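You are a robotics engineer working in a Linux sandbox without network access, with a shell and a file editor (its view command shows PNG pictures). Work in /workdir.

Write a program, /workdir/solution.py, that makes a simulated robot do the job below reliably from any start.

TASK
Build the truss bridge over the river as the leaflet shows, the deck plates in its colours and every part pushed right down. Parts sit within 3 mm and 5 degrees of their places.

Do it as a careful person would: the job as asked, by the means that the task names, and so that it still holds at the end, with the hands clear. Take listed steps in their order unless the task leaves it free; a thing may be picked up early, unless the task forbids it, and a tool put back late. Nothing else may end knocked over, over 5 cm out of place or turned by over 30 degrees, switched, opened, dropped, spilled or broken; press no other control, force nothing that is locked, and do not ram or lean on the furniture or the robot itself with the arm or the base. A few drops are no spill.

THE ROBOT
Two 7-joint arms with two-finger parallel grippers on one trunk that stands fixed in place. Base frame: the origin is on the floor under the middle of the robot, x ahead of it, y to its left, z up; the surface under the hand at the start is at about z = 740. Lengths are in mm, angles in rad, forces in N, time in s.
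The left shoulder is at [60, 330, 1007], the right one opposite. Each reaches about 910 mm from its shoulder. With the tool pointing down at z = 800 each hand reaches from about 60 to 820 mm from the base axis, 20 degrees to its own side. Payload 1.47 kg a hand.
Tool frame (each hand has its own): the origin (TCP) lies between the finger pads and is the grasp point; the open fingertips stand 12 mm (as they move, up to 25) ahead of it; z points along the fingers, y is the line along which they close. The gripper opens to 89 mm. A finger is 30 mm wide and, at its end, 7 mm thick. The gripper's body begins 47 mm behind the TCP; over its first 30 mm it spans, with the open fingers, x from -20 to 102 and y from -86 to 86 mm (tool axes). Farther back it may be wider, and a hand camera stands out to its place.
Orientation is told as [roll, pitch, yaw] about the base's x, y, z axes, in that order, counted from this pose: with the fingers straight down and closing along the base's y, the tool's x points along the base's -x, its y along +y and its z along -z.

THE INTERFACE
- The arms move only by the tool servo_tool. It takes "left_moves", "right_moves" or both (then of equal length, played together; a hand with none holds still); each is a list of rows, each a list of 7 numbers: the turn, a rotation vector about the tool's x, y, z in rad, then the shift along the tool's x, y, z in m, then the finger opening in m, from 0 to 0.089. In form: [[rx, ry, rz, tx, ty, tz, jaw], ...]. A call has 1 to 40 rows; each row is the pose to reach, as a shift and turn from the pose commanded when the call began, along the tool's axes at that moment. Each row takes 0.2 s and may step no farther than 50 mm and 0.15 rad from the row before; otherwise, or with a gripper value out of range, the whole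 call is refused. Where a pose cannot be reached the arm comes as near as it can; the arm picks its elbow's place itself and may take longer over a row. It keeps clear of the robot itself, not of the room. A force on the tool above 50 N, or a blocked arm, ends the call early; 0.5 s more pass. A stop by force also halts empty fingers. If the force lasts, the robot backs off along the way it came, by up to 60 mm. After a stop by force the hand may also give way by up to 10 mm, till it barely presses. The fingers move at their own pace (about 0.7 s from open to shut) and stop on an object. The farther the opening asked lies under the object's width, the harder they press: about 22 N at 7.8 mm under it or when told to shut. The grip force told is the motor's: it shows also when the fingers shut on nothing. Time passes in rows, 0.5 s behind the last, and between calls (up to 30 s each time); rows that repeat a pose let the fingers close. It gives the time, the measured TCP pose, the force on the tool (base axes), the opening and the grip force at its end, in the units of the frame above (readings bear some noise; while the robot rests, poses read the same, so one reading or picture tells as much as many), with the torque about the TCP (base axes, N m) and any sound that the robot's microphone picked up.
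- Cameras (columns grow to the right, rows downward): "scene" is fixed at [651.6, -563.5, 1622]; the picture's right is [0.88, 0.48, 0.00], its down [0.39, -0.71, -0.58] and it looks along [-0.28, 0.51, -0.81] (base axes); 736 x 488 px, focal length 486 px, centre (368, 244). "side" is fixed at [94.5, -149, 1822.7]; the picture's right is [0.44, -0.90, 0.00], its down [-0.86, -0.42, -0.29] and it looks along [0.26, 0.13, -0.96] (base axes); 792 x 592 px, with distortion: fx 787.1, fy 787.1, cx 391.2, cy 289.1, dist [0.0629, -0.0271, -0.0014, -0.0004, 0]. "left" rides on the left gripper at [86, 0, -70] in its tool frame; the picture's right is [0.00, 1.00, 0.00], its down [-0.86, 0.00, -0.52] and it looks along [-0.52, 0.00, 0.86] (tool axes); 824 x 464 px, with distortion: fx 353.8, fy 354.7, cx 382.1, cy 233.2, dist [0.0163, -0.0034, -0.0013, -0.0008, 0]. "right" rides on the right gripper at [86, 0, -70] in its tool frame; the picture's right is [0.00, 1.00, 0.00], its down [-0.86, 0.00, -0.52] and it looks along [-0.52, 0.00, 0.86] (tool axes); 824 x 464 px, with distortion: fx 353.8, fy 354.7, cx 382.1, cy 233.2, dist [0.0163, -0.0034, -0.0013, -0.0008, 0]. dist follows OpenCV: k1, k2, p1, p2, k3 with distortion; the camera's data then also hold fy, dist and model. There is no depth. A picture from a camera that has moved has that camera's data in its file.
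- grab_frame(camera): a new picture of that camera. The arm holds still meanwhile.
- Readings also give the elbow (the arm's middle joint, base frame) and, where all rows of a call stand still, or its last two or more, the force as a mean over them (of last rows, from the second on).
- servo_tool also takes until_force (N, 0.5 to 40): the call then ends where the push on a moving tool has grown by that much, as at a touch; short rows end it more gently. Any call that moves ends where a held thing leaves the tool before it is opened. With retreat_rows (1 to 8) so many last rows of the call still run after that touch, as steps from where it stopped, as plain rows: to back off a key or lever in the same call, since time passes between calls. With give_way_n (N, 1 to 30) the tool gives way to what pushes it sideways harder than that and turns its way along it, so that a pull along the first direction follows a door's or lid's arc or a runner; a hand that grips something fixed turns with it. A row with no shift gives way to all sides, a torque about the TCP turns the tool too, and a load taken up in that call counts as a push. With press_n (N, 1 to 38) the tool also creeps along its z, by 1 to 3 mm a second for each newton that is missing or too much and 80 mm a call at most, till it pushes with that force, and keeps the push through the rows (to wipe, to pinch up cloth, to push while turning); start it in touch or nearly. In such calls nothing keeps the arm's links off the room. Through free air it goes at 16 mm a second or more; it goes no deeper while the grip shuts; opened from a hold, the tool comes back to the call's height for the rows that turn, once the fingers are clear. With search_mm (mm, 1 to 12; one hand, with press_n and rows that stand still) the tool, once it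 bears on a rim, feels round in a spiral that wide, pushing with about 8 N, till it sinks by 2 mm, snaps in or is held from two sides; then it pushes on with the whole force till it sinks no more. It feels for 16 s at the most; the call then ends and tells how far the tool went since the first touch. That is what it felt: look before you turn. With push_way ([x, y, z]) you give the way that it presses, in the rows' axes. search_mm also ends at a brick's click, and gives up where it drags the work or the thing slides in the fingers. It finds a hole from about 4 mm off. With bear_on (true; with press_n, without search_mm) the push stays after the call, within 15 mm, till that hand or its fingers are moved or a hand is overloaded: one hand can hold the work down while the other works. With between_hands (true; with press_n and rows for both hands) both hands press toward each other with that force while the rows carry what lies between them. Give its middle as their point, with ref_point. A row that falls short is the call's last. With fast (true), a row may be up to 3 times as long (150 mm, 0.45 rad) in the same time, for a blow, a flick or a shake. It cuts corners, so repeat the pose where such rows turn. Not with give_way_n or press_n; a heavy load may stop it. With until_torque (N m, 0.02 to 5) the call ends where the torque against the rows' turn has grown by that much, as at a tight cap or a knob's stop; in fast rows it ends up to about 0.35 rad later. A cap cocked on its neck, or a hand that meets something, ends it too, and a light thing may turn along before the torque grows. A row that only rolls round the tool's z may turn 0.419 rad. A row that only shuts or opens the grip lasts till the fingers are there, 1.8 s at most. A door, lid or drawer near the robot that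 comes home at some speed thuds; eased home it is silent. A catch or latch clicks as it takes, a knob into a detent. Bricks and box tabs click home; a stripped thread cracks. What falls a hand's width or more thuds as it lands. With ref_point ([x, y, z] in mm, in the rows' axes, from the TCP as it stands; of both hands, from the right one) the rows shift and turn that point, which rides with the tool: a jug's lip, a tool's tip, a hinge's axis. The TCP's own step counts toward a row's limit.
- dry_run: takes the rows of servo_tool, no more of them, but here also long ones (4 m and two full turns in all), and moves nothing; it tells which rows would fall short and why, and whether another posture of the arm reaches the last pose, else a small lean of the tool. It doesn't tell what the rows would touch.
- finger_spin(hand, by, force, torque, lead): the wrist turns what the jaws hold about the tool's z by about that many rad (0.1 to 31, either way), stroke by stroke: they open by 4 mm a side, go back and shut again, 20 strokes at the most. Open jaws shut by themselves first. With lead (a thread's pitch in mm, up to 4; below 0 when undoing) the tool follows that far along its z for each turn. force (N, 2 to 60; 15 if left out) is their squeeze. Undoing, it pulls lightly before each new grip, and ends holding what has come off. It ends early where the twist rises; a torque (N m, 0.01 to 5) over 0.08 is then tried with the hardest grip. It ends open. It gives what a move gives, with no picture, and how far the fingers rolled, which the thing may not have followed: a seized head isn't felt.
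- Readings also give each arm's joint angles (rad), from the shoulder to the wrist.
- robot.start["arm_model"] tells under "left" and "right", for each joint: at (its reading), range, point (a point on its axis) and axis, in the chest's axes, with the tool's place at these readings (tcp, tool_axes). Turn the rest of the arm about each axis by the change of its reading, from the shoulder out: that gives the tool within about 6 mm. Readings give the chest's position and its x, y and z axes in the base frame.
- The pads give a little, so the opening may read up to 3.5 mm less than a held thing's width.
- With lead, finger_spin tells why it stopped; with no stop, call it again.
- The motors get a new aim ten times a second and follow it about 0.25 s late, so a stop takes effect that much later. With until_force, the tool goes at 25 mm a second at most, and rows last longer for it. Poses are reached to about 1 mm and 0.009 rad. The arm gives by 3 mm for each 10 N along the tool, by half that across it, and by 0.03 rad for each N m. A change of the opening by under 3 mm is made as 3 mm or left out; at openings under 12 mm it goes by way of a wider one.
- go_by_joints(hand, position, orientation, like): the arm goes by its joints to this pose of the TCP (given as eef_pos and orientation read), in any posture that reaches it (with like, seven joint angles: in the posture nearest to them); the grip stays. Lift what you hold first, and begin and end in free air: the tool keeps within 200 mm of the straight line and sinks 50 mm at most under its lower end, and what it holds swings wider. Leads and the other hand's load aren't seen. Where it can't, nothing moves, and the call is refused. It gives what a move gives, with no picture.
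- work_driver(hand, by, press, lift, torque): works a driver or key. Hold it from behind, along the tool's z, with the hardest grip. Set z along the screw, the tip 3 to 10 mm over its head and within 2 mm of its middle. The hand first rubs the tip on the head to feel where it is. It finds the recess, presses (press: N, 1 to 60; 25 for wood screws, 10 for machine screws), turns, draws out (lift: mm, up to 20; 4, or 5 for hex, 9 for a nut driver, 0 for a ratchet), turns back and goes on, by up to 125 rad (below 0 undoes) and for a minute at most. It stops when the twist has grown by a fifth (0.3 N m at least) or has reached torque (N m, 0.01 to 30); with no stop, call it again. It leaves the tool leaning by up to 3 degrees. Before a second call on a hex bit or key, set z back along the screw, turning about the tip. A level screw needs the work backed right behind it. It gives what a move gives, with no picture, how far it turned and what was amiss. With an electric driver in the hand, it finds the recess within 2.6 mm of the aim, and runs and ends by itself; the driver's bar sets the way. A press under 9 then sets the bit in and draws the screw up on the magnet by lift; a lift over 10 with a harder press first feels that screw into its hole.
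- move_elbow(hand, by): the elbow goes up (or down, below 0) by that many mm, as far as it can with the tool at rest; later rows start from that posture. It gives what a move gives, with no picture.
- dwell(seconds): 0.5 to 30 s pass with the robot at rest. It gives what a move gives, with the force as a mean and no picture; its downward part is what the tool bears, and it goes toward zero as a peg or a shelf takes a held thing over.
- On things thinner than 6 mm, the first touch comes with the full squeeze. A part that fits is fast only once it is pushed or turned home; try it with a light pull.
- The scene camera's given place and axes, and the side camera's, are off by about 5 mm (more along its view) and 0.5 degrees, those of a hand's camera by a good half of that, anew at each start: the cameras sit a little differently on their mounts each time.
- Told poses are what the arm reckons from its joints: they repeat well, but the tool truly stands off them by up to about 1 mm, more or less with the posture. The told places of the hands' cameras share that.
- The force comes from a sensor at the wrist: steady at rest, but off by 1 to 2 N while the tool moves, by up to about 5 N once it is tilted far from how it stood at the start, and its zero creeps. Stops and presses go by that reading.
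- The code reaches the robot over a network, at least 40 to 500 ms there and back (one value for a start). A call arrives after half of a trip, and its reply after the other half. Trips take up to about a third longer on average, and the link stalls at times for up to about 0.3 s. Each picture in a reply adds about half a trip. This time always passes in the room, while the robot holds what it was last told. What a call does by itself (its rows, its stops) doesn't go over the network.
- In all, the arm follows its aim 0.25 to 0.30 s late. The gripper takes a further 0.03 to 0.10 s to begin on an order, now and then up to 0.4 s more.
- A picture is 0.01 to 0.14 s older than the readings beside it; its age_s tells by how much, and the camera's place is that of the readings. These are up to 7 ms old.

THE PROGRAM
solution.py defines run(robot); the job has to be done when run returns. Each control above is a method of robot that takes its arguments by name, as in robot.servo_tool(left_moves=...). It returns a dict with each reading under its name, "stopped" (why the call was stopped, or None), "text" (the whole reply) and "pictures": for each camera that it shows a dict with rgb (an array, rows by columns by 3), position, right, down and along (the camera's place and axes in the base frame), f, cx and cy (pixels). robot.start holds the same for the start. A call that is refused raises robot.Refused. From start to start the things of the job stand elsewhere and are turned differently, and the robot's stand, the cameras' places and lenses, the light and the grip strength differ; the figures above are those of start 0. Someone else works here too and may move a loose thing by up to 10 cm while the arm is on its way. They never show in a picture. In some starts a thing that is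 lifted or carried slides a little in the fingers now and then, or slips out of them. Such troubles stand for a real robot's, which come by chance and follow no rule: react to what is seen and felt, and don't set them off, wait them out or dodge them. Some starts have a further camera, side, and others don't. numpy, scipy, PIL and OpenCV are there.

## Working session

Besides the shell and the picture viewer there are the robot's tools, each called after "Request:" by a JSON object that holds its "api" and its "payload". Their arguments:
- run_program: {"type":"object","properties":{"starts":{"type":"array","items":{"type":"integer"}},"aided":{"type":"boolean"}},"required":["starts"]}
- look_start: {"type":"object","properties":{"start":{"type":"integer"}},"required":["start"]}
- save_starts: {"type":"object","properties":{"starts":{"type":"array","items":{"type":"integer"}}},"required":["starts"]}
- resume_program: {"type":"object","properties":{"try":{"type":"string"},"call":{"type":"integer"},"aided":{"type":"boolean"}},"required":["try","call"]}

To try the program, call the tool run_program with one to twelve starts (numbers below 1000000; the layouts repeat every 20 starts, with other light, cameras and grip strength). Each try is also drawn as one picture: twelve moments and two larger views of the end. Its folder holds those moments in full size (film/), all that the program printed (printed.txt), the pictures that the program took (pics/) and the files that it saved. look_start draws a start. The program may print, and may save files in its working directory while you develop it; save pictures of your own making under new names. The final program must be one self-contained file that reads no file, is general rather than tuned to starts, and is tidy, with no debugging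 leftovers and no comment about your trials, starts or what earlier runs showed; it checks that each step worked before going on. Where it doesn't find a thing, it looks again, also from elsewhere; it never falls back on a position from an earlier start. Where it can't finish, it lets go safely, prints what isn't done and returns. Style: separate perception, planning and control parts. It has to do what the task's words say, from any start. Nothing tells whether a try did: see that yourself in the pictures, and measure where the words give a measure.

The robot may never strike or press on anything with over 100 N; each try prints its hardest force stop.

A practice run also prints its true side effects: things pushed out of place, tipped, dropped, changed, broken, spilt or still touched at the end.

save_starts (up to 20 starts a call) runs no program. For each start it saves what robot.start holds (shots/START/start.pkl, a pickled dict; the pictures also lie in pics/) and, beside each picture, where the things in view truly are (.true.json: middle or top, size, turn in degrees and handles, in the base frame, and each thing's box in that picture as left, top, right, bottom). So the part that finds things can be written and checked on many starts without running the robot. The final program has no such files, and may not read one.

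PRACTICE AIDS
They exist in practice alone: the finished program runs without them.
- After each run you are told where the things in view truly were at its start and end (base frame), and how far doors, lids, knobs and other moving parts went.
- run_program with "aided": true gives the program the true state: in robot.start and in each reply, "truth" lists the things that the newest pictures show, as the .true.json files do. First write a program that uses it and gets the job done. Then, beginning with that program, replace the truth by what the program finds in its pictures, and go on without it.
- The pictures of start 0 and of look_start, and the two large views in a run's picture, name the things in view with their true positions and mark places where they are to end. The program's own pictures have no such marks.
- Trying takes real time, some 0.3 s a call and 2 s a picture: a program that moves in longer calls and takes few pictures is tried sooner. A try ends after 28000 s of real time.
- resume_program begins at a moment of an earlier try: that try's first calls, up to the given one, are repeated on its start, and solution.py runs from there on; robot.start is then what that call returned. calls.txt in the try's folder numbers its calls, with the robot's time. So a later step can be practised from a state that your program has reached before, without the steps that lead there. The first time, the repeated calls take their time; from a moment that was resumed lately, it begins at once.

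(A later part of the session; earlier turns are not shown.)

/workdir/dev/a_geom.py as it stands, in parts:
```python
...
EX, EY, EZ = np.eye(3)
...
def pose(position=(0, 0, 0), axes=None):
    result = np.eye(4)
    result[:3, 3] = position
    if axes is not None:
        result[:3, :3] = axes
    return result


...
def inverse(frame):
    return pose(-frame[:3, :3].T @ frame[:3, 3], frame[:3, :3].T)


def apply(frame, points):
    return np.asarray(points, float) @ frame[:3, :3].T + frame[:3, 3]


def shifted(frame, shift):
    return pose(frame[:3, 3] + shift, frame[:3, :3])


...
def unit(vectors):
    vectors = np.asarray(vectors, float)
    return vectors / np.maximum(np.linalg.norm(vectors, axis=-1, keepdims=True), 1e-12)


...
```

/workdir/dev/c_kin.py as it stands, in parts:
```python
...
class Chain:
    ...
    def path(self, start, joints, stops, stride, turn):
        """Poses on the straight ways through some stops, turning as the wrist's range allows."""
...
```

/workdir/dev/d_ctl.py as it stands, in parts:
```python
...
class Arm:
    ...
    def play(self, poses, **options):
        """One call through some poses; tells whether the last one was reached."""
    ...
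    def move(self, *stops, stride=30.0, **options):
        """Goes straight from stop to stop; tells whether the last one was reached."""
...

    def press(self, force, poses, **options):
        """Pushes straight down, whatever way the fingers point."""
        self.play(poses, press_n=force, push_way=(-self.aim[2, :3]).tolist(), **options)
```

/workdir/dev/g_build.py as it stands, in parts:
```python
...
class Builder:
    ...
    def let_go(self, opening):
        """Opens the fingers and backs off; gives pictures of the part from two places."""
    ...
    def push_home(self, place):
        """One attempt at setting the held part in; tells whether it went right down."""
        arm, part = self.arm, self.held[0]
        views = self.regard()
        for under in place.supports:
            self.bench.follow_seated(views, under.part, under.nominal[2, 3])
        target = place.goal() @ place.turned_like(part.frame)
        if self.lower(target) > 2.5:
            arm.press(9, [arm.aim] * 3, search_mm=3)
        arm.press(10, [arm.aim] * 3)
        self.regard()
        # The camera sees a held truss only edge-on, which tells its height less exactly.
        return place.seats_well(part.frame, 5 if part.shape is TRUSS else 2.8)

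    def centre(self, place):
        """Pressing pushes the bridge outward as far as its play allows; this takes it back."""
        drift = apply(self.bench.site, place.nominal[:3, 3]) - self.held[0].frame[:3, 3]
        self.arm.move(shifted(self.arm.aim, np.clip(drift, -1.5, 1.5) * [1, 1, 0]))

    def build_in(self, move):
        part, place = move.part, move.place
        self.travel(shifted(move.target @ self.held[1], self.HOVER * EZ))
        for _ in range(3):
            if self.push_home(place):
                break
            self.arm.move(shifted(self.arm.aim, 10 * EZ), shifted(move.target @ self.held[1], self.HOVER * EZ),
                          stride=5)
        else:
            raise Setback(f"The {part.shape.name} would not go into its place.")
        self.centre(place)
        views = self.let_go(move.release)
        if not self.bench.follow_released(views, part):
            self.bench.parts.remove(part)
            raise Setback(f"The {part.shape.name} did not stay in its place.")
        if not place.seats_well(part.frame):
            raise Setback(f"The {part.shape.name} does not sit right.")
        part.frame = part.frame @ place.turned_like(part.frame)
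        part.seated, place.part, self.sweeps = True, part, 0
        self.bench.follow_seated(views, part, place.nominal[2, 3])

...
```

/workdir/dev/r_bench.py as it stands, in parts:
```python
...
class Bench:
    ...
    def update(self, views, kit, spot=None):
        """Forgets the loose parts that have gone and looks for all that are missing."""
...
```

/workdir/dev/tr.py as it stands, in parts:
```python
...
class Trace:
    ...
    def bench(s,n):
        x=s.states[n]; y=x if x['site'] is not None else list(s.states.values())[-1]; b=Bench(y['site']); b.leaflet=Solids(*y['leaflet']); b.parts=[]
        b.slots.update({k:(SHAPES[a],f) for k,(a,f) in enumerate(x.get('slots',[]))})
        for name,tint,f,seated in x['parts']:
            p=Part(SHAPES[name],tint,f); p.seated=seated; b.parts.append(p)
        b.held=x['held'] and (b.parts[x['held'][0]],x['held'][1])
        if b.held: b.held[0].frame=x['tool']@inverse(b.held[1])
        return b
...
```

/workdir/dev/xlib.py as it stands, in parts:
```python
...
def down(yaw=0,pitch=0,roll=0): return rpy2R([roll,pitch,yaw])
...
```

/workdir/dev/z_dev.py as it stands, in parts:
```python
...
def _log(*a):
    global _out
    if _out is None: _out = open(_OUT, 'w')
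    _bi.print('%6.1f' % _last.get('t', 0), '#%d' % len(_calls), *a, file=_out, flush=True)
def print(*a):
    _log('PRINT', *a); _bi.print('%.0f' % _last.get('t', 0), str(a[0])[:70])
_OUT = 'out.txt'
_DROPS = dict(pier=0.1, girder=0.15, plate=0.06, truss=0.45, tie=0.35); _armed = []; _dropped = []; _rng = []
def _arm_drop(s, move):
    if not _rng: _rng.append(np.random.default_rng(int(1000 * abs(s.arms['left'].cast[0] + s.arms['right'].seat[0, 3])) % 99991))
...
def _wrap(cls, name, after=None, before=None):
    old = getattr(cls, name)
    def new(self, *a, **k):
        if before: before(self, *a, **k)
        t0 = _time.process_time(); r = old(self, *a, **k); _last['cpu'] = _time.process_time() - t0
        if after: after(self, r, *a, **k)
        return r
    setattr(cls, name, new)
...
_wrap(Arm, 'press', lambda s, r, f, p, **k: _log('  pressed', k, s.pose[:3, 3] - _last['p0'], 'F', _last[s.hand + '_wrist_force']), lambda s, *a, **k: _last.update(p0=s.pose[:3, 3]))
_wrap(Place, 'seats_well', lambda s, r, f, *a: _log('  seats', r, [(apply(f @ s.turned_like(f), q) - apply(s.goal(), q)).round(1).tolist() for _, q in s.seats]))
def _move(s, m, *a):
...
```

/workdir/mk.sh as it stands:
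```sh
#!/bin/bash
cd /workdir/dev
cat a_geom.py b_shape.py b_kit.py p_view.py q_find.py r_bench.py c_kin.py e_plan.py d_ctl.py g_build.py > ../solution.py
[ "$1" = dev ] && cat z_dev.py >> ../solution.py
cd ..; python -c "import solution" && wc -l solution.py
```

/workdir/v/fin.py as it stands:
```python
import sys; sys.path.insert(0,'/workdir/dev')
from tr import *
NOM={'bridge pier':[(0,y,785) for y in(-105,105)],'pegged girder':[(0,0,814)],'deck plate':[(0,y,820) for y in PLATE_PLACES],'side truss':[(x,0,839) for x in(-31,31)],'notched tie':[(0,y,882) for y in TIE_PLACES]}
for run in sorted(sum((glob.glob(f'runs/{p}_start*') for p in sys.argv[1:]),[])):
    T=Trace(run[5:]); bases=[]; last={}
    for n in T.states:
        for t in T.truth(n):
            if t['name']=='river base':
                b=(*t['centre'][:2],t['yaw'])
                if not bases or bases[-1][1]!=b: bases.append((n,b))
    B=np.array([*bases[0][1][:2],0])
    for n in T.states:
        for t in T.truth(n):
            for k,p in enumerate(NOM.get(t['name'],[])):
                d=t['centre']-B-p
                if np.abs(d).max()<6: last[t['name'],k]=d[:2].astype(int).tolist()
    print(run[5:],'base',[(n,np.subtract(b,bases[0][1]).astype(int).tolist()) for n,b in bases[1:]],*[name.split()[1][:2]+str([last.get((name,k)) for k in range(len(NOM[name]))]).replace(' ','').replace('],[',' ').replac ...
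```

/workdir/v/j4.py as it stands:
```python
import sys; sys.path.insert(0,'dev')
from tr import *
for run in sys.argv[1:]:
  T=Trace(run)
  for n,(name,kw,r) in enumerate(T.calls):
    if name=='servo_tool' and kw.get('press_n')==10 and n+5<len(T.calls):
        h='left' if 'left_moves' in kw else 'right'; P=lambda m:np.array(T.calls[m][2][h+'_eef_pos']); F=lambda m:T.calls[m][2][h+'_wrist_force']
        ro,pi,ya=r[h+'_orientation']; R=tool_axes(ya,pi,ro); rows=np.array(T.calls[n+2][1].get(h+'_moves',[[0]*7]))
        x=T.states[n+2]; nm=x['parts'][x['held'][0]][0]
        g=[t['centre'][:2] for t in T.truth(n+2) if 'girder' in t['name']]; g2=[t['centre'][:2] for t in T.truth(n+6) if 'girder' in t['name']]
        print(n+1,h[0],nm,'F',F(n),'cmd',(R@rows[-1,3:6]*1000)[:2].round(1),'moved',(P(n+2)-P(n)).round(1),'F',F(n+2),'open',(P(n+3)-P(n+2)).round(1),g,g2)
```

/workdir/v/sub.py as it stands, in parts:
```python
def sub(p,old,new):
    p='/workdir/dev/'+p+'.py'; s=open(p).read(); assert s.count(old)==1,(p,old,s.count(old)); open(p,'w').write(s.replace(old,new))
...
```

```bash
cd /workdir && python v/fin.py 017 016 015 2>&1 | cut -c1-260; ls runs | tail -50
```

```text
015_start201 base [(51, [0, -1, 0])] pi0,-1 0,-1 gi1,0 pl1,0 1,0 0,0 1,-1 1,0 1,0 tr0,-1,None tiNone,None,None
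016_start202 base [(43, [0, -2, 0])] pi0,-2 0,-2 gi0,-1 pl1,-1 1,-1 1,-1 1,-1 1,-1 0,-2 tr0,-3,None tiNone,None,None
017_start303 base [(103, [1, 0, 0]), (119, [-1, 1, 0]), (202, [0, 1, 0]), (369, [0, -1, 0]), (376, [0, 0, 0])] pi0,0 0,0 gi0,0 pl1,0 1,0 0,0 1,0 1,0 0,0 tr0,0 0,-1 ti0,0 -1,0 0,0
017_start305 base [(119, [0, -1, 0]), (140, [0, 0, 0]), (167, [0, -1, 0]), (186, [0, 0, 0]), (252, [0, -1, 0]), (291, [1, -1, 0]), (309, [1, 1, 0])] pi1,1 1,1 gi1,1 pl1,1 2,1 1,1 1,1 1,1 1,1 tr1,0 1,0 ti1,0 1,0 0,0
017_start306 base [(75, [-1, 0, 0]), (79, [0, 0, 0]), (151, [0, 1, 0]), (263, [1, 1, 0]), (477, [1, 0, 0])] pi1,0 0,0 gi1,1 pl2,1 1,1 1,1 1,1 1,1 1,1 tr1,0 1,1 ti1,1 1,0 1,0
017_start307 base [] pi0,0 -1,0 giNone plNone,None,None,None,None,None trNone,None tiNone,None,None
017_start308 base [(147, [1, 0, 0]), (263, [0, 0, 0]), (287, [1, 0, 0]), (365, [0, 0, 0])] pi0,1 0,1 gi0,1 pl1,2 1,2 1,1 0,1 0,2 0,2 tr0,1,None tiNone,None,None
017_start309 base [(97, [-1, -1, 0]), (287, [-1, 1, 0]), (289, [-1, 0, 0])] pi-1,0 0,0 gi0,-1 pl0,0 0,0 0,0 1,0 1,-1 1,-1 tr0,0 0,-1 ti0,-1 0,-1 0,-1
017_start310 base [(157, [1, 0, 0])] pi1,0 1,0 gi2,1 pl3,1 3,1 2,1 3,1 3,1 2,1 tr1,0 1,0 ti2,0 1,0 2,0
017_start311 base [(61, [1, 0, 0])] pi1,-1 1,-1 gi2,-1 pl2,-1 2,-1 2,-1 2,-2 2,-2 3,-2 tr1,0 2,-1 tiNone,None,1,-1
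017_start314 base [(84, [0, 1, 0]), (88, [0, 0, 0]), (149, [1, 0, 0]), (359, [1, 1, 0]), (376, [1, 0, 0]), (445, [1, -1, 0]), (447, [1, 1, 0])] pi1,1 1,1 gi2,2 pl2,2 2,2 2,2 2,2 2,2 2,2 tr1,1 1,1 ti2,2 1,1 2,1
017_start315 base [(68, [0, 1, 0]), (73, [-1, 1, 0])] piNone,-1,1 giNone plNone,None,None,None,None,None trNone,None tiNone,None,None
017_start316 base [(292, [1, 0, 0]), (327, [0, -1, 0]), (329, [0, 0, 0]), (334, [1, -1, 0])] pi0,0 1,0 gi1,-1 pl0,0 1,-1 1,0 1,-1 1,-1 1,-1 tr1,0 1,0 ti0,0 1,0 1,0
017_start319 base [(138, [-1, 0, 0]), (164, [0, 1, 0])] pi0,1 -1,1 giNone plNone,None,None,None,None,None trNone,None tiNone,None,None
010_start103
010_start104
010_start105
010_start106
010_start107
010_start108
010_start109
010_start110
010_start112
011_start0
012_start111
012_start113
012_start114
012_start115
012_start116
012_start117
012_start118
012_start119
012_start121
012_start125
012_start126
012_start129
013_start200
013_start201
013_start202
013_start203
013_start204
013_start205
013_start208
013_start210
013_start212
013_start213
013_start217
013_start218
014_start201
015_start201
016_start202
017_start303
017_start305
017_start306
017_start307
017_start308
017_start309
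017_start310
017_start311
017_start314
017_start315
017_start316
017_start319
018_start319
```

```bash
cd /workdir && python v/j4.py 017_start310 017_start314 | cut -c1-220; python - <<'E'
import sys; sys.path.insert(0,'dev')
from tr import *
T=Trace('017_start310')
for n,(name,kw,r) in enumerate(T.calls):
    if name=='servo_tool' and kw.get('press_n')==10:
        for m in range(n-2,n+5):
            nm,k,r=T.calls[m]; h='left' if 'left_moves' in kw else 'right'
            print(m,nm,{a:b for a,b in k.items() if 'moves' not in a},np.round(np.array(k.get(h+'_moves',[[0]*7]))[-1]*[1,1,1,1000,1000,1000,1000],2).tolist(),r[h+'_eef_pos'],r[h+'_wrist_force'],r['stopped'])
        print(T.calls[n][2]['text'][:900])
        break
E
```

```text
55 l pier F [-2.0, 3.1, 10.9] cmd [-1.   0.1] moved [ 0.1 -0.2  0. ] F [-1.9, 2.9, 10.7] open [-0.1  0.1  0. ] [[269.0, -90.0]] [[269.0, -90.0]]
76 r pier F [-2.2, -0.4, 9.1] cmd [ 0.7 -0.7] moved [0.  0.  0.1] F [-4.8, 0.0, 10.2] open [ 0.  -0.1  0.1] [[269.0, -90.0]] [[269.0, -90.0]]
97 r girder F [-2.5, -4.3, 10.4] cmd [-0.7 -0.4] moved [ 0.1  0.1 -0.1] F [-2.2, -2.0, 9.9] open [0. 0. 0.] [[371.0, -89.0]] [[371.0, -89.0]]
119 l plate F [-5.0, 2.8, 11.0] cmd [-1.5  0. ] moved [ 0.  -0.1  0. ] F [-1.5, 0.8, 9.6] open [0.  0.1 0. ] [[372.0, -90.0]] [[372.0, -90.0]]
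156 r plate F [-4.1, -2.1, 10.7] cmd [-1.5 -1. ] moved [0.1 0.  0.1] F [1.2, 1.0, 7.0] open [-0.3 -0.1  0.1] [[372.0, -90.0]] [[372.0, -90.0]]
178 l plate F [-4.2, 2.5, 11.4] cmd [-1.5  0.8] moved [ 0.  -0.1  0. ] F [-0.3, -0.7, 9.5] open [0.  0.1 0.1] [[372.0, -90.0]] [[372.0, -90.0]]
203 r plate F [-4.8, -2.6, 11.9] cmd [-1.5 -0.4] moved [0.  0.1 0. ] F [-0.3, -1.8, 10.0] open [-0.2 -0.1  0.1] [[372.0, -89.0]] [[372.0, -89.0]]
225 l plate F [-1.8, 2.4, 10.1] cmd [-1.5 -0.2] moved [ 0.1 -0.3 -0.1] F [0.2, 1.5, 9.0] open [-0.2  0.   0.1] [[372.0, -90.0]] [[372.0, -90.0]]
249 r plate F [-3.4, -3.0, 11.1] cmd [-1.5 -1.2] moved [0. 0. 0.] F [-0.2, 0.8, 9.1] open [-0.2 -0.1  0.1] [[372.0, -89.0]] [[372.0, -89.0]]
268 r truss F [-0.9, -4.1, 11.2] cmd [-1.5  0.9] moved [-1.1  0.4 -0.2] F [-0.3, -4.4, 9.0] open [-0.3  0.   0.1] [[372.0, -89.0]] [[372.0, -89.0]]
302 r truss F [-3.1, -2.8, 10.0] cmd [-1.5 -0.1] moved [-0.9  0.4  0.3] F [-1.8, -2.5, 10.7] open [ 0.4 -0.3  0. ] [[372.0, -89.0]] [[372.0, -89.0]]
341 l tie F [-0.8, 1.2, 9.0] cmd [-1.5 -0.2] moved [-0.6 -0.2  0. ] F [-0.8, 1.5, 8.8] open [-0.5  0.   0. ] [[372.0, -89.0]] [[372.0, -89.0]]
361 r tie F [-1.0, -0.9, 10.5] cmd [-1.5 -0.6] moved [-1.5  0.2 -0.2] F [-0.4, 0.7, 10.5] open [-0.1 -0.1  0. ] [[372.0, -89.0]] [[372.0, -89.0]]
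383 l tie F [0.2, 1.9, 9.0] cmd [-1.   0.4] moved [-1.2 -0.5  0. ] F [0.5, 0.7, 8.0] open [0.  0.  0.2] [[372.0, -89.0]] [[372.0, -89.0]]
62 r pier F [-3.5, -2.7, 9.9] cmd [-0.4 -0.5] moved [0.2 0.3 0.3] F [-2.4, -2.1, 9.5] open [-0.1 -0.1  0. ] [[253.0, 9.0]] [[253.0, 9.0]]
83 l pier F [-4.2, 3.3, 11.3] cmd [ 0.2 -1.1] moved [ 0.4 -0.4  0. ] F [-5.3, 4.2, 12.7] open [0.  0.2 0. ] [[253.0, 9.0]] [[253.0, 9.0]]
103 l girder F [-3.5, 4.2, 11.2] cmd [-0.9 -0.1] moved [ 0.  -0.1  0. ] F [-1.4, 1.5, 7.9] open [-0.1  0.   0. ] [[371.0, -40.0]] [[371.0, -40.0]]
122 l plate F [-2.2, 2.2, 10.6] cmd [-1.5  1.1] moved [ 0.  -0.1  0. ] F [-0.6, -0.1, 8.6] open [-0.1  0.1  0. ] [[371.0, -40.0]] [[372.0, -40.0]]
144 r plate F [-3.5, -2.8, 11.5] cmd [-1.3 -1. ] moved [0.1 0.1 0. ] F [-1.9, -1.6, 10.4] open [0.  0.  0.1] [[372.0, -40.0]] [[372.0, -40.0]]
166 r plate F [-4.5, -3.2, 11.4] cmd [-1.5 -0.6] moved [0.  0.1 0. ] F [-0.4, -0.2, 7.6] open [-0.1 -0.1  0. ] [[372.0, -40.0]] [[372.0, -40.0]]
188 l plate F [-3.9, 2.6, 10.5] cmd [-1.5 -1.5] moved [ 0.  -0.3  0. ] F [-1.6, 4.7, 11.2] open [-0.1 -0.1  0.1] [[372.0, -39.0]] [[372.0, -39.0]]
223 l plate F [-2.5, 0.6, 9.5] cmd [-1.5 -1.2] moved [ 0.  -0.1  0. ] F [-1.4, 2.1, 10.6] open [-0.2  0.1  0.1] [[372.0, -39.0]] [[372.0, -39.0]]
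247 r plate F [-3.7, -2.2, 12.9] cmd [-1.3 -1.5] moved [0. 0. 0.] F [0.5, 0.8, 8.6] open [-0.2 -0.1  0.1] [[372.0, -39.0]] [[372.0, -39.0]]
281 r truss F [-1.8, -2.6, 9.6] cmd [-1.5 -1.5] moved [-0.7  0.1  0. ] F [-0.8, -0.8, 10.0] open [-0.2 -0.2  0.1] [[372.0, -39.0]] [[372.0, -39.0]]
300 r truss F [-1.8, -2.5, 10.5] cmd [-1.5 -0.9] moved [-0.9  0.   0.3] F [-0.8, -0.1, 10.2] open [-0.4 -0.2  0. ] [[372.0, -39.0]] [[372.0, -39.0]]
354 r tie F [-0.6, -3.4, 11.2] cmd [-1.5 -1.5] moved [-2.2  0.1 -0.1] F [-0.4, -0.4, 10.2] open [-0.1 -0.1  0.1] [[372.0, -39.0]] [[372.0, -39.0]]
375 l tie F [-0.6, 1.5, 8.0] cmd [-1.5  0.5] moved [-1.8  0.   0. ] F [-0.4, 0.4, 8.2] open [-0.3  0.1  0.1] [[372.0, -39.0]] [[372.0, -39.0]]
52 servo_tool {'until_force': 6} [0.0, 0.0, 0.0, -0.45, -0.13, 14.78, 0.0] [370.1, 14.8, 825.2] [0.0, -0.1, -0.7] None
53 servo_tool {'until_force': 6} [0.0, 0.0, 0.0, -0.02, -0.17, 20.0, 0.0] [370.3, 14.8, 810.8] [-0.3, 0.2, 0.5] stopped in row 11 (left hand): the force on the tool changed by as much as was asked; the commanded pose now lies on the row's line, as far along as the tool got
54 servo_tool {'press_n': 10, 'push_way': [-0.001204547070043023, -0.008615293646889167, 0.9999621621750164]} [0.0, 0.0, 0.0, 0.0, 0.0, 0.0, 0.0] [370.4, 14.6, 810.7] [-2.0, 3.1, 10.9] NoneTraceback (most recent call last):
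  File "/workdir/v/j4.py", line 11, in <module>
    print(n+1,h[0],nm,'F',F(n),'cmd',(R@rows[-1,3:6]*1000)[:2].round(1),'moved',(P(n+2)-P(n)).round(1),'F',F(n+2),'open',(P(n+3)-P(n+2)).round(1),g,g2)
                                                                                                                          ~^^^^^
  File "/workdir/v/j4.py", line 7, in <lambda>
    h='left' if 'left_moves' in kw else 'right'; P=lambda m:np.array(T.calls[m][2][h+'_eef_pos']); F=lambda m:T.calls[m][2][h+'_wrist_force']
                                                                     ~~~~~~~~~~~~~^^^^^^^^^^^^^^
KeyError: 'left_eef_pos'
Traceback (most recent call last):
  File "<stdin>", line 8, in <module>
KeyError: 'left_eef_pos'
```

```bash
cd /workdir && cat v/sub.py && python - <<'E'
import sys; sys.path.insert(0,'v')
from sub import *
sub('d_ctl','''    def press(self, force, poses, **options):
        """Pushes straight down, whatever way the fingers point."""
        self.play(poses, press_n=force, push_way=(-self.aim[2, :3]).tolist(), **options)
''','''    def press(self, force, poses, slant=0.0, **options):
        """Pushes down, whatever way the fingers point, and by `slant` towards the shoulder."""
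        way = unit(slant * unit((self.chain.shoulder - self.aim[:3, 3]) * [1, 1, 0]) - EZ)
        self.play(poses, press_n=force, push_way=(way @ self.aim[:3, :3]).tolist(), **options)
''')
sub('g_build','''            arm.press(9, [arm.aim] * 3, search_mm=3)
        arm.press(10, [arm.aim] * 3)
''','''            arm.press(9, [arm.aim] * 3, search_mm=3)
        self.centre(place)
        # The arm gives outward under load, so a slanted push is the one that acts straight down.
        arm.press(10, [arm.aim] * 3, slant=0.4)
''')
sub('g_build','''        self.centre(place)
        views = self.let_go(move.release)''','''        views = self.let_go(move.release)''')
sub('g_build','''        """Pressing pushes the bridge outward as far as its play allows; this takes it back."""
        drift = apply(self.bench.site, place.nominal[:3, 3]) - self.held[0].frame[:3, 3]
        self.arm.move(shifted(self.arm.aim, np.clip(drift, -1.5, 1.5) * [1, 1, 0]))
''','''        """Shifts the held part, with those under it, to the middle of the play that their pegs leave."""
        drift = (self.bench.site @ place.nominal - self.arm.pose @ inverse(self.held[1]))[:3, 3]
        self.arm.move(shifted(self.arm.aim, np.clip(drift, -1.5, 1.5) * [1, 1, 0]))
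''')
sub('z_dev',"_DROPS = dict(pier=0.1, girder=0.15, plate=0.06, truss=0.45, tie=0.35);","_DROPS = {} # dict(pier=0.1, girder=0.15, plate=0.06, truss=0.45, tie=0.35)\n")
sub('z_dev',"\n _armed = []","\n_armed = []")
sub('z_dev',"_wrap(Place, 'seats_well'","_wrap(Builder, 'centre', lambda s, r, pl: _log('  centred', _last['d0'], s.arm.pose[:3, 3] - _last['p1'], 'F', _last[s.arm.hand + '_wrist_force']), lambda s, pl: _last.update(p1=s.arm.pose[:3, 3], d0=(s.bench.site @ pl.nominal - s.arm.pose @ inverse(s.held[1]))[:3, 3]))\n_wrap(Place, 'seats_well'")
E
grep -n "Move\|DROP" runs/017_start310/out.txt | head; cat dev/a_geom.py | sed -n 1,97p
```

```text
def sub(p,old,new):
    p='/workdir/dev/'+p+'.py'; s=open(p).read(); assert s.count(old)==1,(p,old,s.count(old)); open(p,'w').write(s.replace(old,new))
def between(p,a,b,new):
    p='/workdir/dev/'+p+'.py'; s=open(p).read(); assert s.count(a)==1,(p,a,s.count(a)); i=s.index(a); j=s.index(b,i+1) if b else len(s); open(p,'w').write(s[:i]+new+s[j:])
30:  86.7 #43 Move left wood pier at [548.3 204.7 780.2] tilt 0.0 | err [0.3 0.7 0.2] truetilt 0 pick [548.3 204.7 805.9] [0.0, -0.0, -1.0] jaw 50 the pier at (-105, 0) on the base
43: 141.2 #62 Move right wood pier at [ 522.6 -512.6  769.2] tilt 0.0 | err [0.6 0.4 0.2] truetilt 0 pick [ 522.6 -512.6  794.9] [0.0, -0.0, -1.0] jaw 50 the pier at (105, 0) on the base
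56: 181.0 #83 Move right wood girder at [268.8 -89.7 760.2] tilt 0.0 | err [-0.2  0.3  0.2] truetilt 0 pick [268.8 -89.7 776.2] [-0.0, 0.0, -1.0] jaw 55 the girder at (0, 0) on the base
71: 219.5 #104 Move left blue plate at [367.9 248.  756.2] tilt 0.0 | err [-0.1  0.   0.2] truetilt 0 pick [366.6 255.4 776.6] [0.0, 0.0, -1.0] jaw 60 the blue plate at (-22, 0) on the base
85: 259.8 #126 Move right blue plate at [ 474.9 -417.5  756.2] tilt 0.0 | err [0.9 0.5 0.2] truetilt 0 pick [ 474.9 -417.5  775.6] [-0.0, 0.0, -1.0] jaw 68 the blue plate at (22, 0) on the base
106: 298.2 #144 Move right blue plate at [ 461.5 -382.3  756.2] tilt 0.0 | err [ 0.5 -0.3  0.2] truetilt 0 pick [ 464.7 -387.8  775.7] [-0.0, 0.0, -1.0] jaw 68 the blue plate at (22, 0) on the base
119: 327.7 #163 Move left yellow plate at [277.1 288.9 756.2] tilt 0.0 | err [ 0.1 -0.1  0.2] truetilt 0 pick [277.1 288.9 775.6] [0.0, 0.0, -1.0] jaw 68 the yellow plate at (-66, 0) on the base
133: 366.3 #185 Move right yellow plate at [ 251.6 -498.9  749.4] tilt 11.0 | err [ 0.6 -2.9 -1.6] truetilt 11 pick [ 260.4 -497.   769.6] [0.0, 0.19, -0.98] jaw 68 the yellow plate at (66, 0) on the base
148: 416.2 #210 Move left red plate at [446.1 240.6 756.2] tilt 0.0 | err [0.1 0.6 0.2] truetilt 0 pick [446.1 240.6 775.6] [-0.0, 0.0, -1.0] jaw 68 the red plate at (-110, 0) on the base
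162: 454.9 #232 Move right red plate at [ 394.5 -551.2  745.2] tilt 0.0 | err [ 0.5 -0.2  0.2] truetilt 0 pick [ 394.5 -551.2  764.6] [0.0, 0.0, -1.0] jaw 68 the red plate at (110, 0) on the base
import functools
import itertools
from collections import Counter

import cv2
import numpy as np
from scipy.spatial.transform import Rotation

HANDS = ("left", "right")
EX, EY, EZ = np.eye(3)
FINGERS_DOWN = np.diag([-1.0, 1.0, -1.0])


# ----------------------------------------------------------------------------
# Geometry. A pose is a 4 x 4 matrix; lengths are in mm.
# ----------------------------------------------------------------------------

def rot(vector):
    return cv2.Rodrigues(np.asarray(vector, float))[0]


def rotvec(matrix):
    return Rotation.from_matrix(matrix).as_rotvec()


def pose(position=(0, 0, 0), axes=None):
    result = np.eye(4)
    result[:3, 3] = position
    if axes is not None:
        result[:3, :3] = axes
    return result


def poses(positions, axes):
    result = np.tile(np.eye(4), (len(axes), 1, 1))
    result[:, :3, 3], result[:, :3, :3] = positions, axes
    return result


def inverse(frame):
    return pose(-frame[:3, :3].T @ frame[:3, 3], frame[:3, :3].T)


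def apply(frame, points):
    return np.asarray(points, float) @ frame[:3, :3].T + frame[:3, 3]


def shifted(frame, shift):
    return pose(frame[:3, 3] + shift, frame[:3, :3])


def nudged(frame, twist):
    """The frame after a shift (twist[:3]) and a turn (twist[3:]) in its own axes."""
    return frame @ pose(twist[:3], rot(twist[3:]))


def gap(first, second):
    """Distance and angle between two poses."""
    between = inverse(first) @ second
    return np.linalg.norm(between[:3, 3]), np.linalg.norm(rotvec(between[:3, :3]))


def unit(vectors):
    vectors = np.asarray(vectors, float)
    return vectors / np.maximum(np.linalg.norm(vectors, axis=-1, keepdims=True), 1e-12)


def wrap(angle):
    return (angle + np.pi) % (2 * np.pi) - np.pi


def align(start, end):
    """The smallest rotation that takes one direction to another."""
    axis = np.cross(start, end)
    return rot(unit(axis) * np.arctan2(np.linalg.norm(axis), np.dot(start, end)))


def grid(*steps):
    return np.array(list(itertools.product(*steps)), float)


def upper_face(frame):
    """Which of a frame's six axis directions points most nearly up."""
    heights = frame[2, :3]
    axis = np.argmax(np.abs(heights))
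    return np.sign(heights[axis]) * np.eye(3)[axis]


def tool_axes(yaw, pitch=0.0, roll=0.0):
    return rot(EZ * yaw) @ rot(EY * pitch) @ rot(EX * roll) @ FINGERS_DOWN


def yaw_and_lean(axes):
    """Splits tool axes into a yaw and a lean (a level rotation vector) applied after it."""
    lean = align(-EZ, axes[:, 2])
    level = lean.T @ axes @ FINGERS_DOWN
    return np.arctan2(level[1, 0], level[0, 0]), rotvec(lean)
```

```bash
cd /workdir && cat v/x_swing.py; cat > v/x_few.py <<'E'
Builder.MOST_MOVES = 5
E
python v/res.py 017_start310 42 v/x_few.py; python - <<'E'
import sys; sys.path.insert(0,'/workdir/dev')
from tr import *
T=Trace('017_start310'); print([n for n in T.states if n<60]); print([(n,T.calls[n][0]) for n in range(38,46)])
E
sed -n 38,46p runs/017_start310/calls.txt
```

```text
def _build(s):
    arm = s.arm = s.arms['left']; ch = arm.chain
    high = np.array([430, 250, 1100.])
    print('J', arm.joints.round(2).tolist())
    arm.play([shifted(arm.aim, (high - arm.aim[:3, 3]) * k / 10) for k in range(1, 11)])
    J0 = arm.joints; print('J', J0.round(2).tolist())
    goal = pose(high, tool_axes(ch.bearing(high) + np.pi)); U = ch.posture(goal)
    def go(tool, like):
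        yaw, pitch, roll = Rotation.from_matrix(tool[:3, :3] @ FINGERS_DOWN).as_euler("ZYX")
        try:
            r = arm.robot.go_by_joints(hand=arm.hand, position=tool[:3, 3].tolist(), orientation=[roll, pitch, yaw], like=like.tolist())
            arm.readings.update(r); arm.aim = arm.pose
            _log('went', like.round(2).tolist(), arm.joints.round(2).tolist(), r['t'], tool[:3, 3], arm.pose[:3, 3])
        except arm.robot.Refused as e:
            _log('refused', e)
    go(goal, U)
    J = arm.joints
    if J[5] > 0:
        for k in (1, 2, 3): q = J + (J0 - J) * k / 3; go(ch.forward(q)[0], q)
        J = arm.joints
    for k in (1, 2, 3): q = J + (U - J) * k / 3; go(ch.forward(q)[0], q)
Builder.build = _build
Builder.withdraw = lambda s: None
2192 solution.py
[3, 4, 12, 14, 16, 18, 21, 23, 31, 33, 35, 37, 40, 42, 45, 49, 52, 56]
[(38, 'go_by_joints'), (39, 'grab_frame'), (40, 'go_by_joints'), (41, 'grab_frame'), (42, 'go_by_joints'), (43, 'servo_tool'), (44, 'grab_frame'), (45, 'servo_tool')]
38 74.4 s servo_tool
39 82.5 s go_by_joints
40 82.8 s grab_frame
41 84.6 s go_by_joints
42 84.8 s grab_frame
43 86.7 s go_by_joints
44 114.2 s servo_tool
45 114.4 s grab_frame
46 116.0 s servo_tool
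```

Request:
{"api": "resume_program", "payload": {"try": "017_start310", "call": 43, "aided": true}}

```text
start 310: the program ran to its end; ended at 87 s after 0 calls; force stops 0; side effects: none; picture: runs/019_start310/film.png
truly, at the start (base frame, mm): bridge pier middle [548.0, 204.0, 780.0], turned 168.0 degrees; bridge pier middle [522.0, -513.0, 769.0], turned 127.0 degrees; pegged girder middle [269.0, -90.0, 760.0], turned -90.0 degrees; deck plate middle [394.0, -551.0, 745.0], turned 180.0 degrees; deck plate middle [277.0, 289.0, 756.0], turned -56.0 degrees; deck plate middle [368.0, 248.0, 756.0], turned -171.0 degrees; deck plate middle [474.0, -418.0, 756.0], turned 102.0 degrees; deck plate middle [251.0, -496.0, 751.0], turned 32.0 degrees; deck plate middle [446.0, 240.0, 756.0], turned 50.0 degrees; side truss middle [473.0, -90.0, 798.0], turned -90.0 degrees; side truss middle [523.0, -90.0, 798.0], turned -90.0 degrees; notched tie middle [360.0, 99.0, 759.0], turned 85.0 degrees; notched tie middle [347.0, 173.0, 759.0], turned -66.0 degrees; notched tie middle [246.0, -339.0, 759.0], turned -21.0 degrees; river base middle [370.0, -90.0, 758.0], turned -90.0 degrees; bridge project board middle [395.0, -90.0, 752.0], turned -90.0 degrees
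truly, at the end (base frame, mm): bridge pier middle [548.0, 204.0, 780.0], turned 168.0 degrees; bridge pier middle [522.0, -513.0, 769.0], turned 127.0 degrees; pegged girder middle [269.0, -90.0, 760.0], turned -90.0 degrees; deck plate middle [394.0, -551.0, 745.0], turned 180.0 degrees; deck plate middle [277.0, 289.0, 756.0], turned -56.0 degrees; deck plate middle [368.0, 248.0, 756.0], turned -171.0 degrees; deck plate middle [474.0, -418.0, 756.0], turned 102.0 degrees; deck plate middle [251.0, -496.0, 751.0], turned 32.0 degrees; deck plate middle [446.0, 240.0, 756.0], turned 50.0 degrees; side truss middle [473.0, -90.0, 798.0], turned -90.0 degrees; side truss middle [523.0, -90.0, 798.0], turned -90.0 degrees; notched tie middle [360.0, 99.0, 759.0], turned 85.0 degrees; notched tie middle [347.0, 173.0, 759.0], turned -66.0 degrees; notched tie middle [246.0, -339.0, 759.0], turned -21.0 degrees; red plug middle [496.0, -619.0, 747.0], turned -1.0 degrees; folded blue t-shirt middle [580.0, 451.0, 771.0], turned -89.0 degrees
ne 2203, in _prepare
    s.arm = s.arms[_S['hand']]; b = s.bench = Bench(_S['site']); b.leaflet = Solids(*_S['leaflet']); b.parts = []
                                              ~~~~~^^^^^^^^^^^^
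  File "solution.py", line 825, in __init__
    self.grounds = self.GROUNDS.moved(site)
                   ~~~~~~~~~~~~~~~~~~^^^^^^
  File "solution.py", line 123, in moved
    return Solids(frame @ self.frames, self.halves)
                  ~~~~~~^~~~~~~~~~~~~
ValueError: matmul: Input operand 0 does not have enough dimensions (has 0, gufunc core with signature (n?,k),(k,m?)->(n?,m?) requires 1)
```

```bash
cd /workdir && python v/res.py 017_start310 45 v/x_few.py
```

```text
2192 solution.py
```

Request:
{"api": "resume_program", "payload": {"try": "017_start310", "call": 45, "aided": true}}

```text
start 310: the program ran to its end; ended at 311 s after 106 calls; force stops 0; side effects: none; picture: runs/020_start310/film.png
truly, at the start (base frame, mm): bridge pier middle [548.0, 204.0, 780.0], turned 168.0 degrees; bridge pier middle [522.0, -513.0, 769.0], turned 127.0 degrees; pegged girder middle [269.0, -90.0, 760.0], turned -90.0 degrees; deck plate middle [394.0, -551.0, 745.0], turned 180.0 degrees; deck plate middle [277.0, 289.0, 756.0], turned -56.0 degrees; deck plate middle [368.0, 248.0, 756.0], turned -171.0 degrees; deck plate middle [474.0, -418.0, 756.0], turned 102.0 degrees; deck plate middle [251.0, -496.0, 751.0], turned 32.0 degrees; deck plate middle [446.0, 240.0, 756.0], turned 50.0 degrees; side truss middle [473.0, -90.0, 798.0], turned -90.0 degrees; side truss middle [523.0, -90.0, 798.0], turned -90.0 degrees; notched tie middle [360.0, 99.0, 759.0], turned 85.0 degrees; notched tie middle [347.0, 173.0, 759.0], turned -66.0 degrees; notched tie middle [246.0, -339.0, 759.0], turned -21.0 degrees; river base middle [370.0, -90.0, 758.0], turned -90.0 degrees; bridge project board middle [395.0, -90.0, 752.0], turned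 -90.0 degrees
truly, at the end (base frame, mm): bridge pier middle [370.0, 15.0, 785.0], turned 90.0 degrees; bridge pier middle [371.0, -195.0, 785.0], turned -90.0 degrees; pegged girder middle [370.0, -89.0, 814.0], turned 90.0 degrees; deck plate middle [394.0, -551.0, 745.0], turned 180.0 degrees; deck plate middle [277.0, 289.0, 756.0], turned -56.0 degrees; deck plate middle [370.0, -68.0, 820.0], turned 90.0 degrees; deck plate middle [371.0, -111.0, 820.0], turned -90.0 degrees; deck plate middle [251.0, -496.0, 751.0], turned 32.0 degrees; deck plate middle [446.0, 240.0, 756.0], turned 50.0 degrees; side truss middle [473.0, -90.0, 798.0], turned -90.0 degrees; side truss middle [523.0, -90.0, 798.0], turned -90.0 degrees; notched tie middle [360.0, 99.0, 759.0], turned 85.0 degrees; notched tie middle [347.0, 173.0, 759.0], turned -66.0 degrees; notched tie middle [246.0, -339.0, 759.0], turned -21.0 degrees; red plug middle [496.0, -619.0, 747.0], turned -1.0 degrees; folded blue t-shirt middle [580.0, 451.0, 771.0], turned -89.0 degrees
311 Not done:
```

```bash
cd /workdir; grep -E "lowered|centred|pressed|seats|seated" runs/020_start310/out.txt | cut -c1-200
```

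```text
 128.3 #9    seated None base at [370.8 -90.  758.9] tilt 0.0 | err [0.8 0.  0.9] truetilt 0
 133.4 #11   lowered -0.7 F [0.0, 0.4, 0.7] off [ 0.  -0.1 -0.7] [ 0.1 -0.3  0.1]
 134.4 #12   centred [-1.   0.1  0.1] [-0.6  0.2  0. ] F [1.1, -0.3, -0.2]
 135.8 #13   pressed {'slant': 0.4} [-0.1  0.  -0.2] F [0.5, 0.5, 9.9]
 135.8 #14   seats True [[-0.5, -0.1, -1.0], [-0.5, 0.1, -0.9]]
 142.3 #19   seats True [[-0.2, -0.3, -0.8], [-0.2, -0.1, -0.6]]
 142.3 #19    seated wood pier at [370.   15.  785.1] tilt 0.1 | err [1.  0.  0.1] truetilt 0
 168.0 #30    seated None base at [370.  -89.7 758.6] tilt 0.0 | err [-0.   0.3  0.6] truetilt 0
 172.7 #32   lowered 7.3 F [-0.4, 0.1, -0.7] off [-0.3  0.6  7.3] [-0.   0.4  0. ]
 175.7 #33   pressed {'search_mm': 3} [-1.8 -1.  -8. ] F [-0.8, -0.2, 1.0]
 176.7 #34   centred [1.5 0.2 0.3] [1.3 0.2 0. ] F [-3.0, -0.9, 1.2]
 178.1 #35   pressed {'slant': 0.4} [-0.1  0.  -0.1] F [-5.2, -1.3, 14.7]
 178.1 #36   seats True [[-0.7, -0.2, -0.6], [-0.7, -0.4, -0.6]]
 185.2 #41   seats True [[0.0, -0.7, 0.2], [0.0, -0.9, 0.3]]
 185.2 #41    seated wood pier at [ 371.  -195.2  785.8] tilt 0.0 | err [ 0.  -0.2  0.8] truetilt 0
 209.3 #52    seated wood pier at [370.   14.9 785.2] tilt 0.0 | err [ 0.  -0.1  0.2] truetilt 0
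 209.3 #52    seated wood pier at [ 371.7 -195.3  785.2] tilt 0.0 | err [ 0.7 -0.3  0.2] truetilt 0
 215.2 #54   lowered 0.1 F [-0.1, -0.5, -0.1] off [-0.1  0.3  0.1] [-0.2 -0.1 -0. ]
 216.2 #55   centred [-0.8  0.1 -0. ] [-0.9  0.2 -0.1] F [0.3, -0.7, -0.3]
 217.6 #56   pressed {'slant': 0.4} [ 0.  -0.1 -0.1] F [0.3, -1.0, 10.3]
 217.6 #57   seats True [[-1.0, 0.4, -0.6], [-0.8, 0.4, 0.4]]
 224.9 #62   seats True [[-1.1, 1.1, 1.7], [-1.1, 1.1, 0.8]]
 224.9 #62    seated wood girder at [369.8 -89.3 815.1] tilt 0.1 | err [-0.2 -0.3  1.1] truetilt 0
 251.7 #74    seated wood girder at [370.5 -89.3 814.7] tilt 0.0 | err [ 0.5 -0.3  0.7] truetilt 0
 257.2 #76   lowered -1.2 F [-0.4, -0.2, 1.0] off [-0.2 -0.1 -1.2] [-0.2 -0.   0.1]
 258.1 #77   centred [-0.3 -0.5  0.7] [-1.3 -0.4  0.1] F [0.0, -0.5, 0.1]
 259.6 #78   pressed {'slant': 0.4} [-0.2 -0.2 -0.2] F [0.4, -0.8, 9.5]
 259.6 #79   seats True [[-1.4, -0.7, -1.0], [-1.4, -0.7, -1.0]]
 266.1 #84   seats True [[-0.9, -0.9, -1.0], [-0.9, -1.0, -1.2]]
 266.1 #84    seated blue plate at [369.6 -68.3 819.7] tilt 0.0 | err [-0.4 -0.3 -0.3] truetilt 0
 292.3 #95    seated wood girder at [369.6 -89.6 814.2] tilt 0.0 | err [-0.4 -0.6  0.2] truetilt 0
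 297.7 #97   lowered -0.1 F [-0.3, -0.2, 0.3] off [ 0.5  0.2 -0.1] [ 0.3 -0.4 -0.1]
 298.6 #98   centred [-0.3 -0.5  0.1] [0.1 0.  0. ] F [-0.3, -0.2, 0.1]
 300.0 #99   pressed {'slant': 0.4} [ 0.   0.  -0.5] F [-1.3, -1.2, 12.3]
 300.0 #100   seats True [[0.8, 0.4, -0.3], [0.8, 0.5, -0.1]]
 306.6 #105   seats True [[1.0, 0.4, -0.7], [1.0, 0.4, -0.6]]
 306.6 #105    seated blue plate at [ 370.7 -111.2  819.7] tilt 0.0 | err [-0.3 -0.2 -0.3] truetilt 0
```

```bash
cd /workdir && python - <<'E'
import sys; sys.path.insert(0,'v')
from sub import *
sub('z_dev',"_DROPS = {} # dict(pier=0.1, girder=0.15, plate=0.06, truss=0.45, tie=0.35)\n","_DROPS = dict(pier=0.1, girder=0.2, plate=0.06, truss=0.3, tie=0.2)\n")
E
./mk.sh dev; rm -rf dev_bak9; cp -r dev dev_bak9
```

```text
2192 solution.py
```

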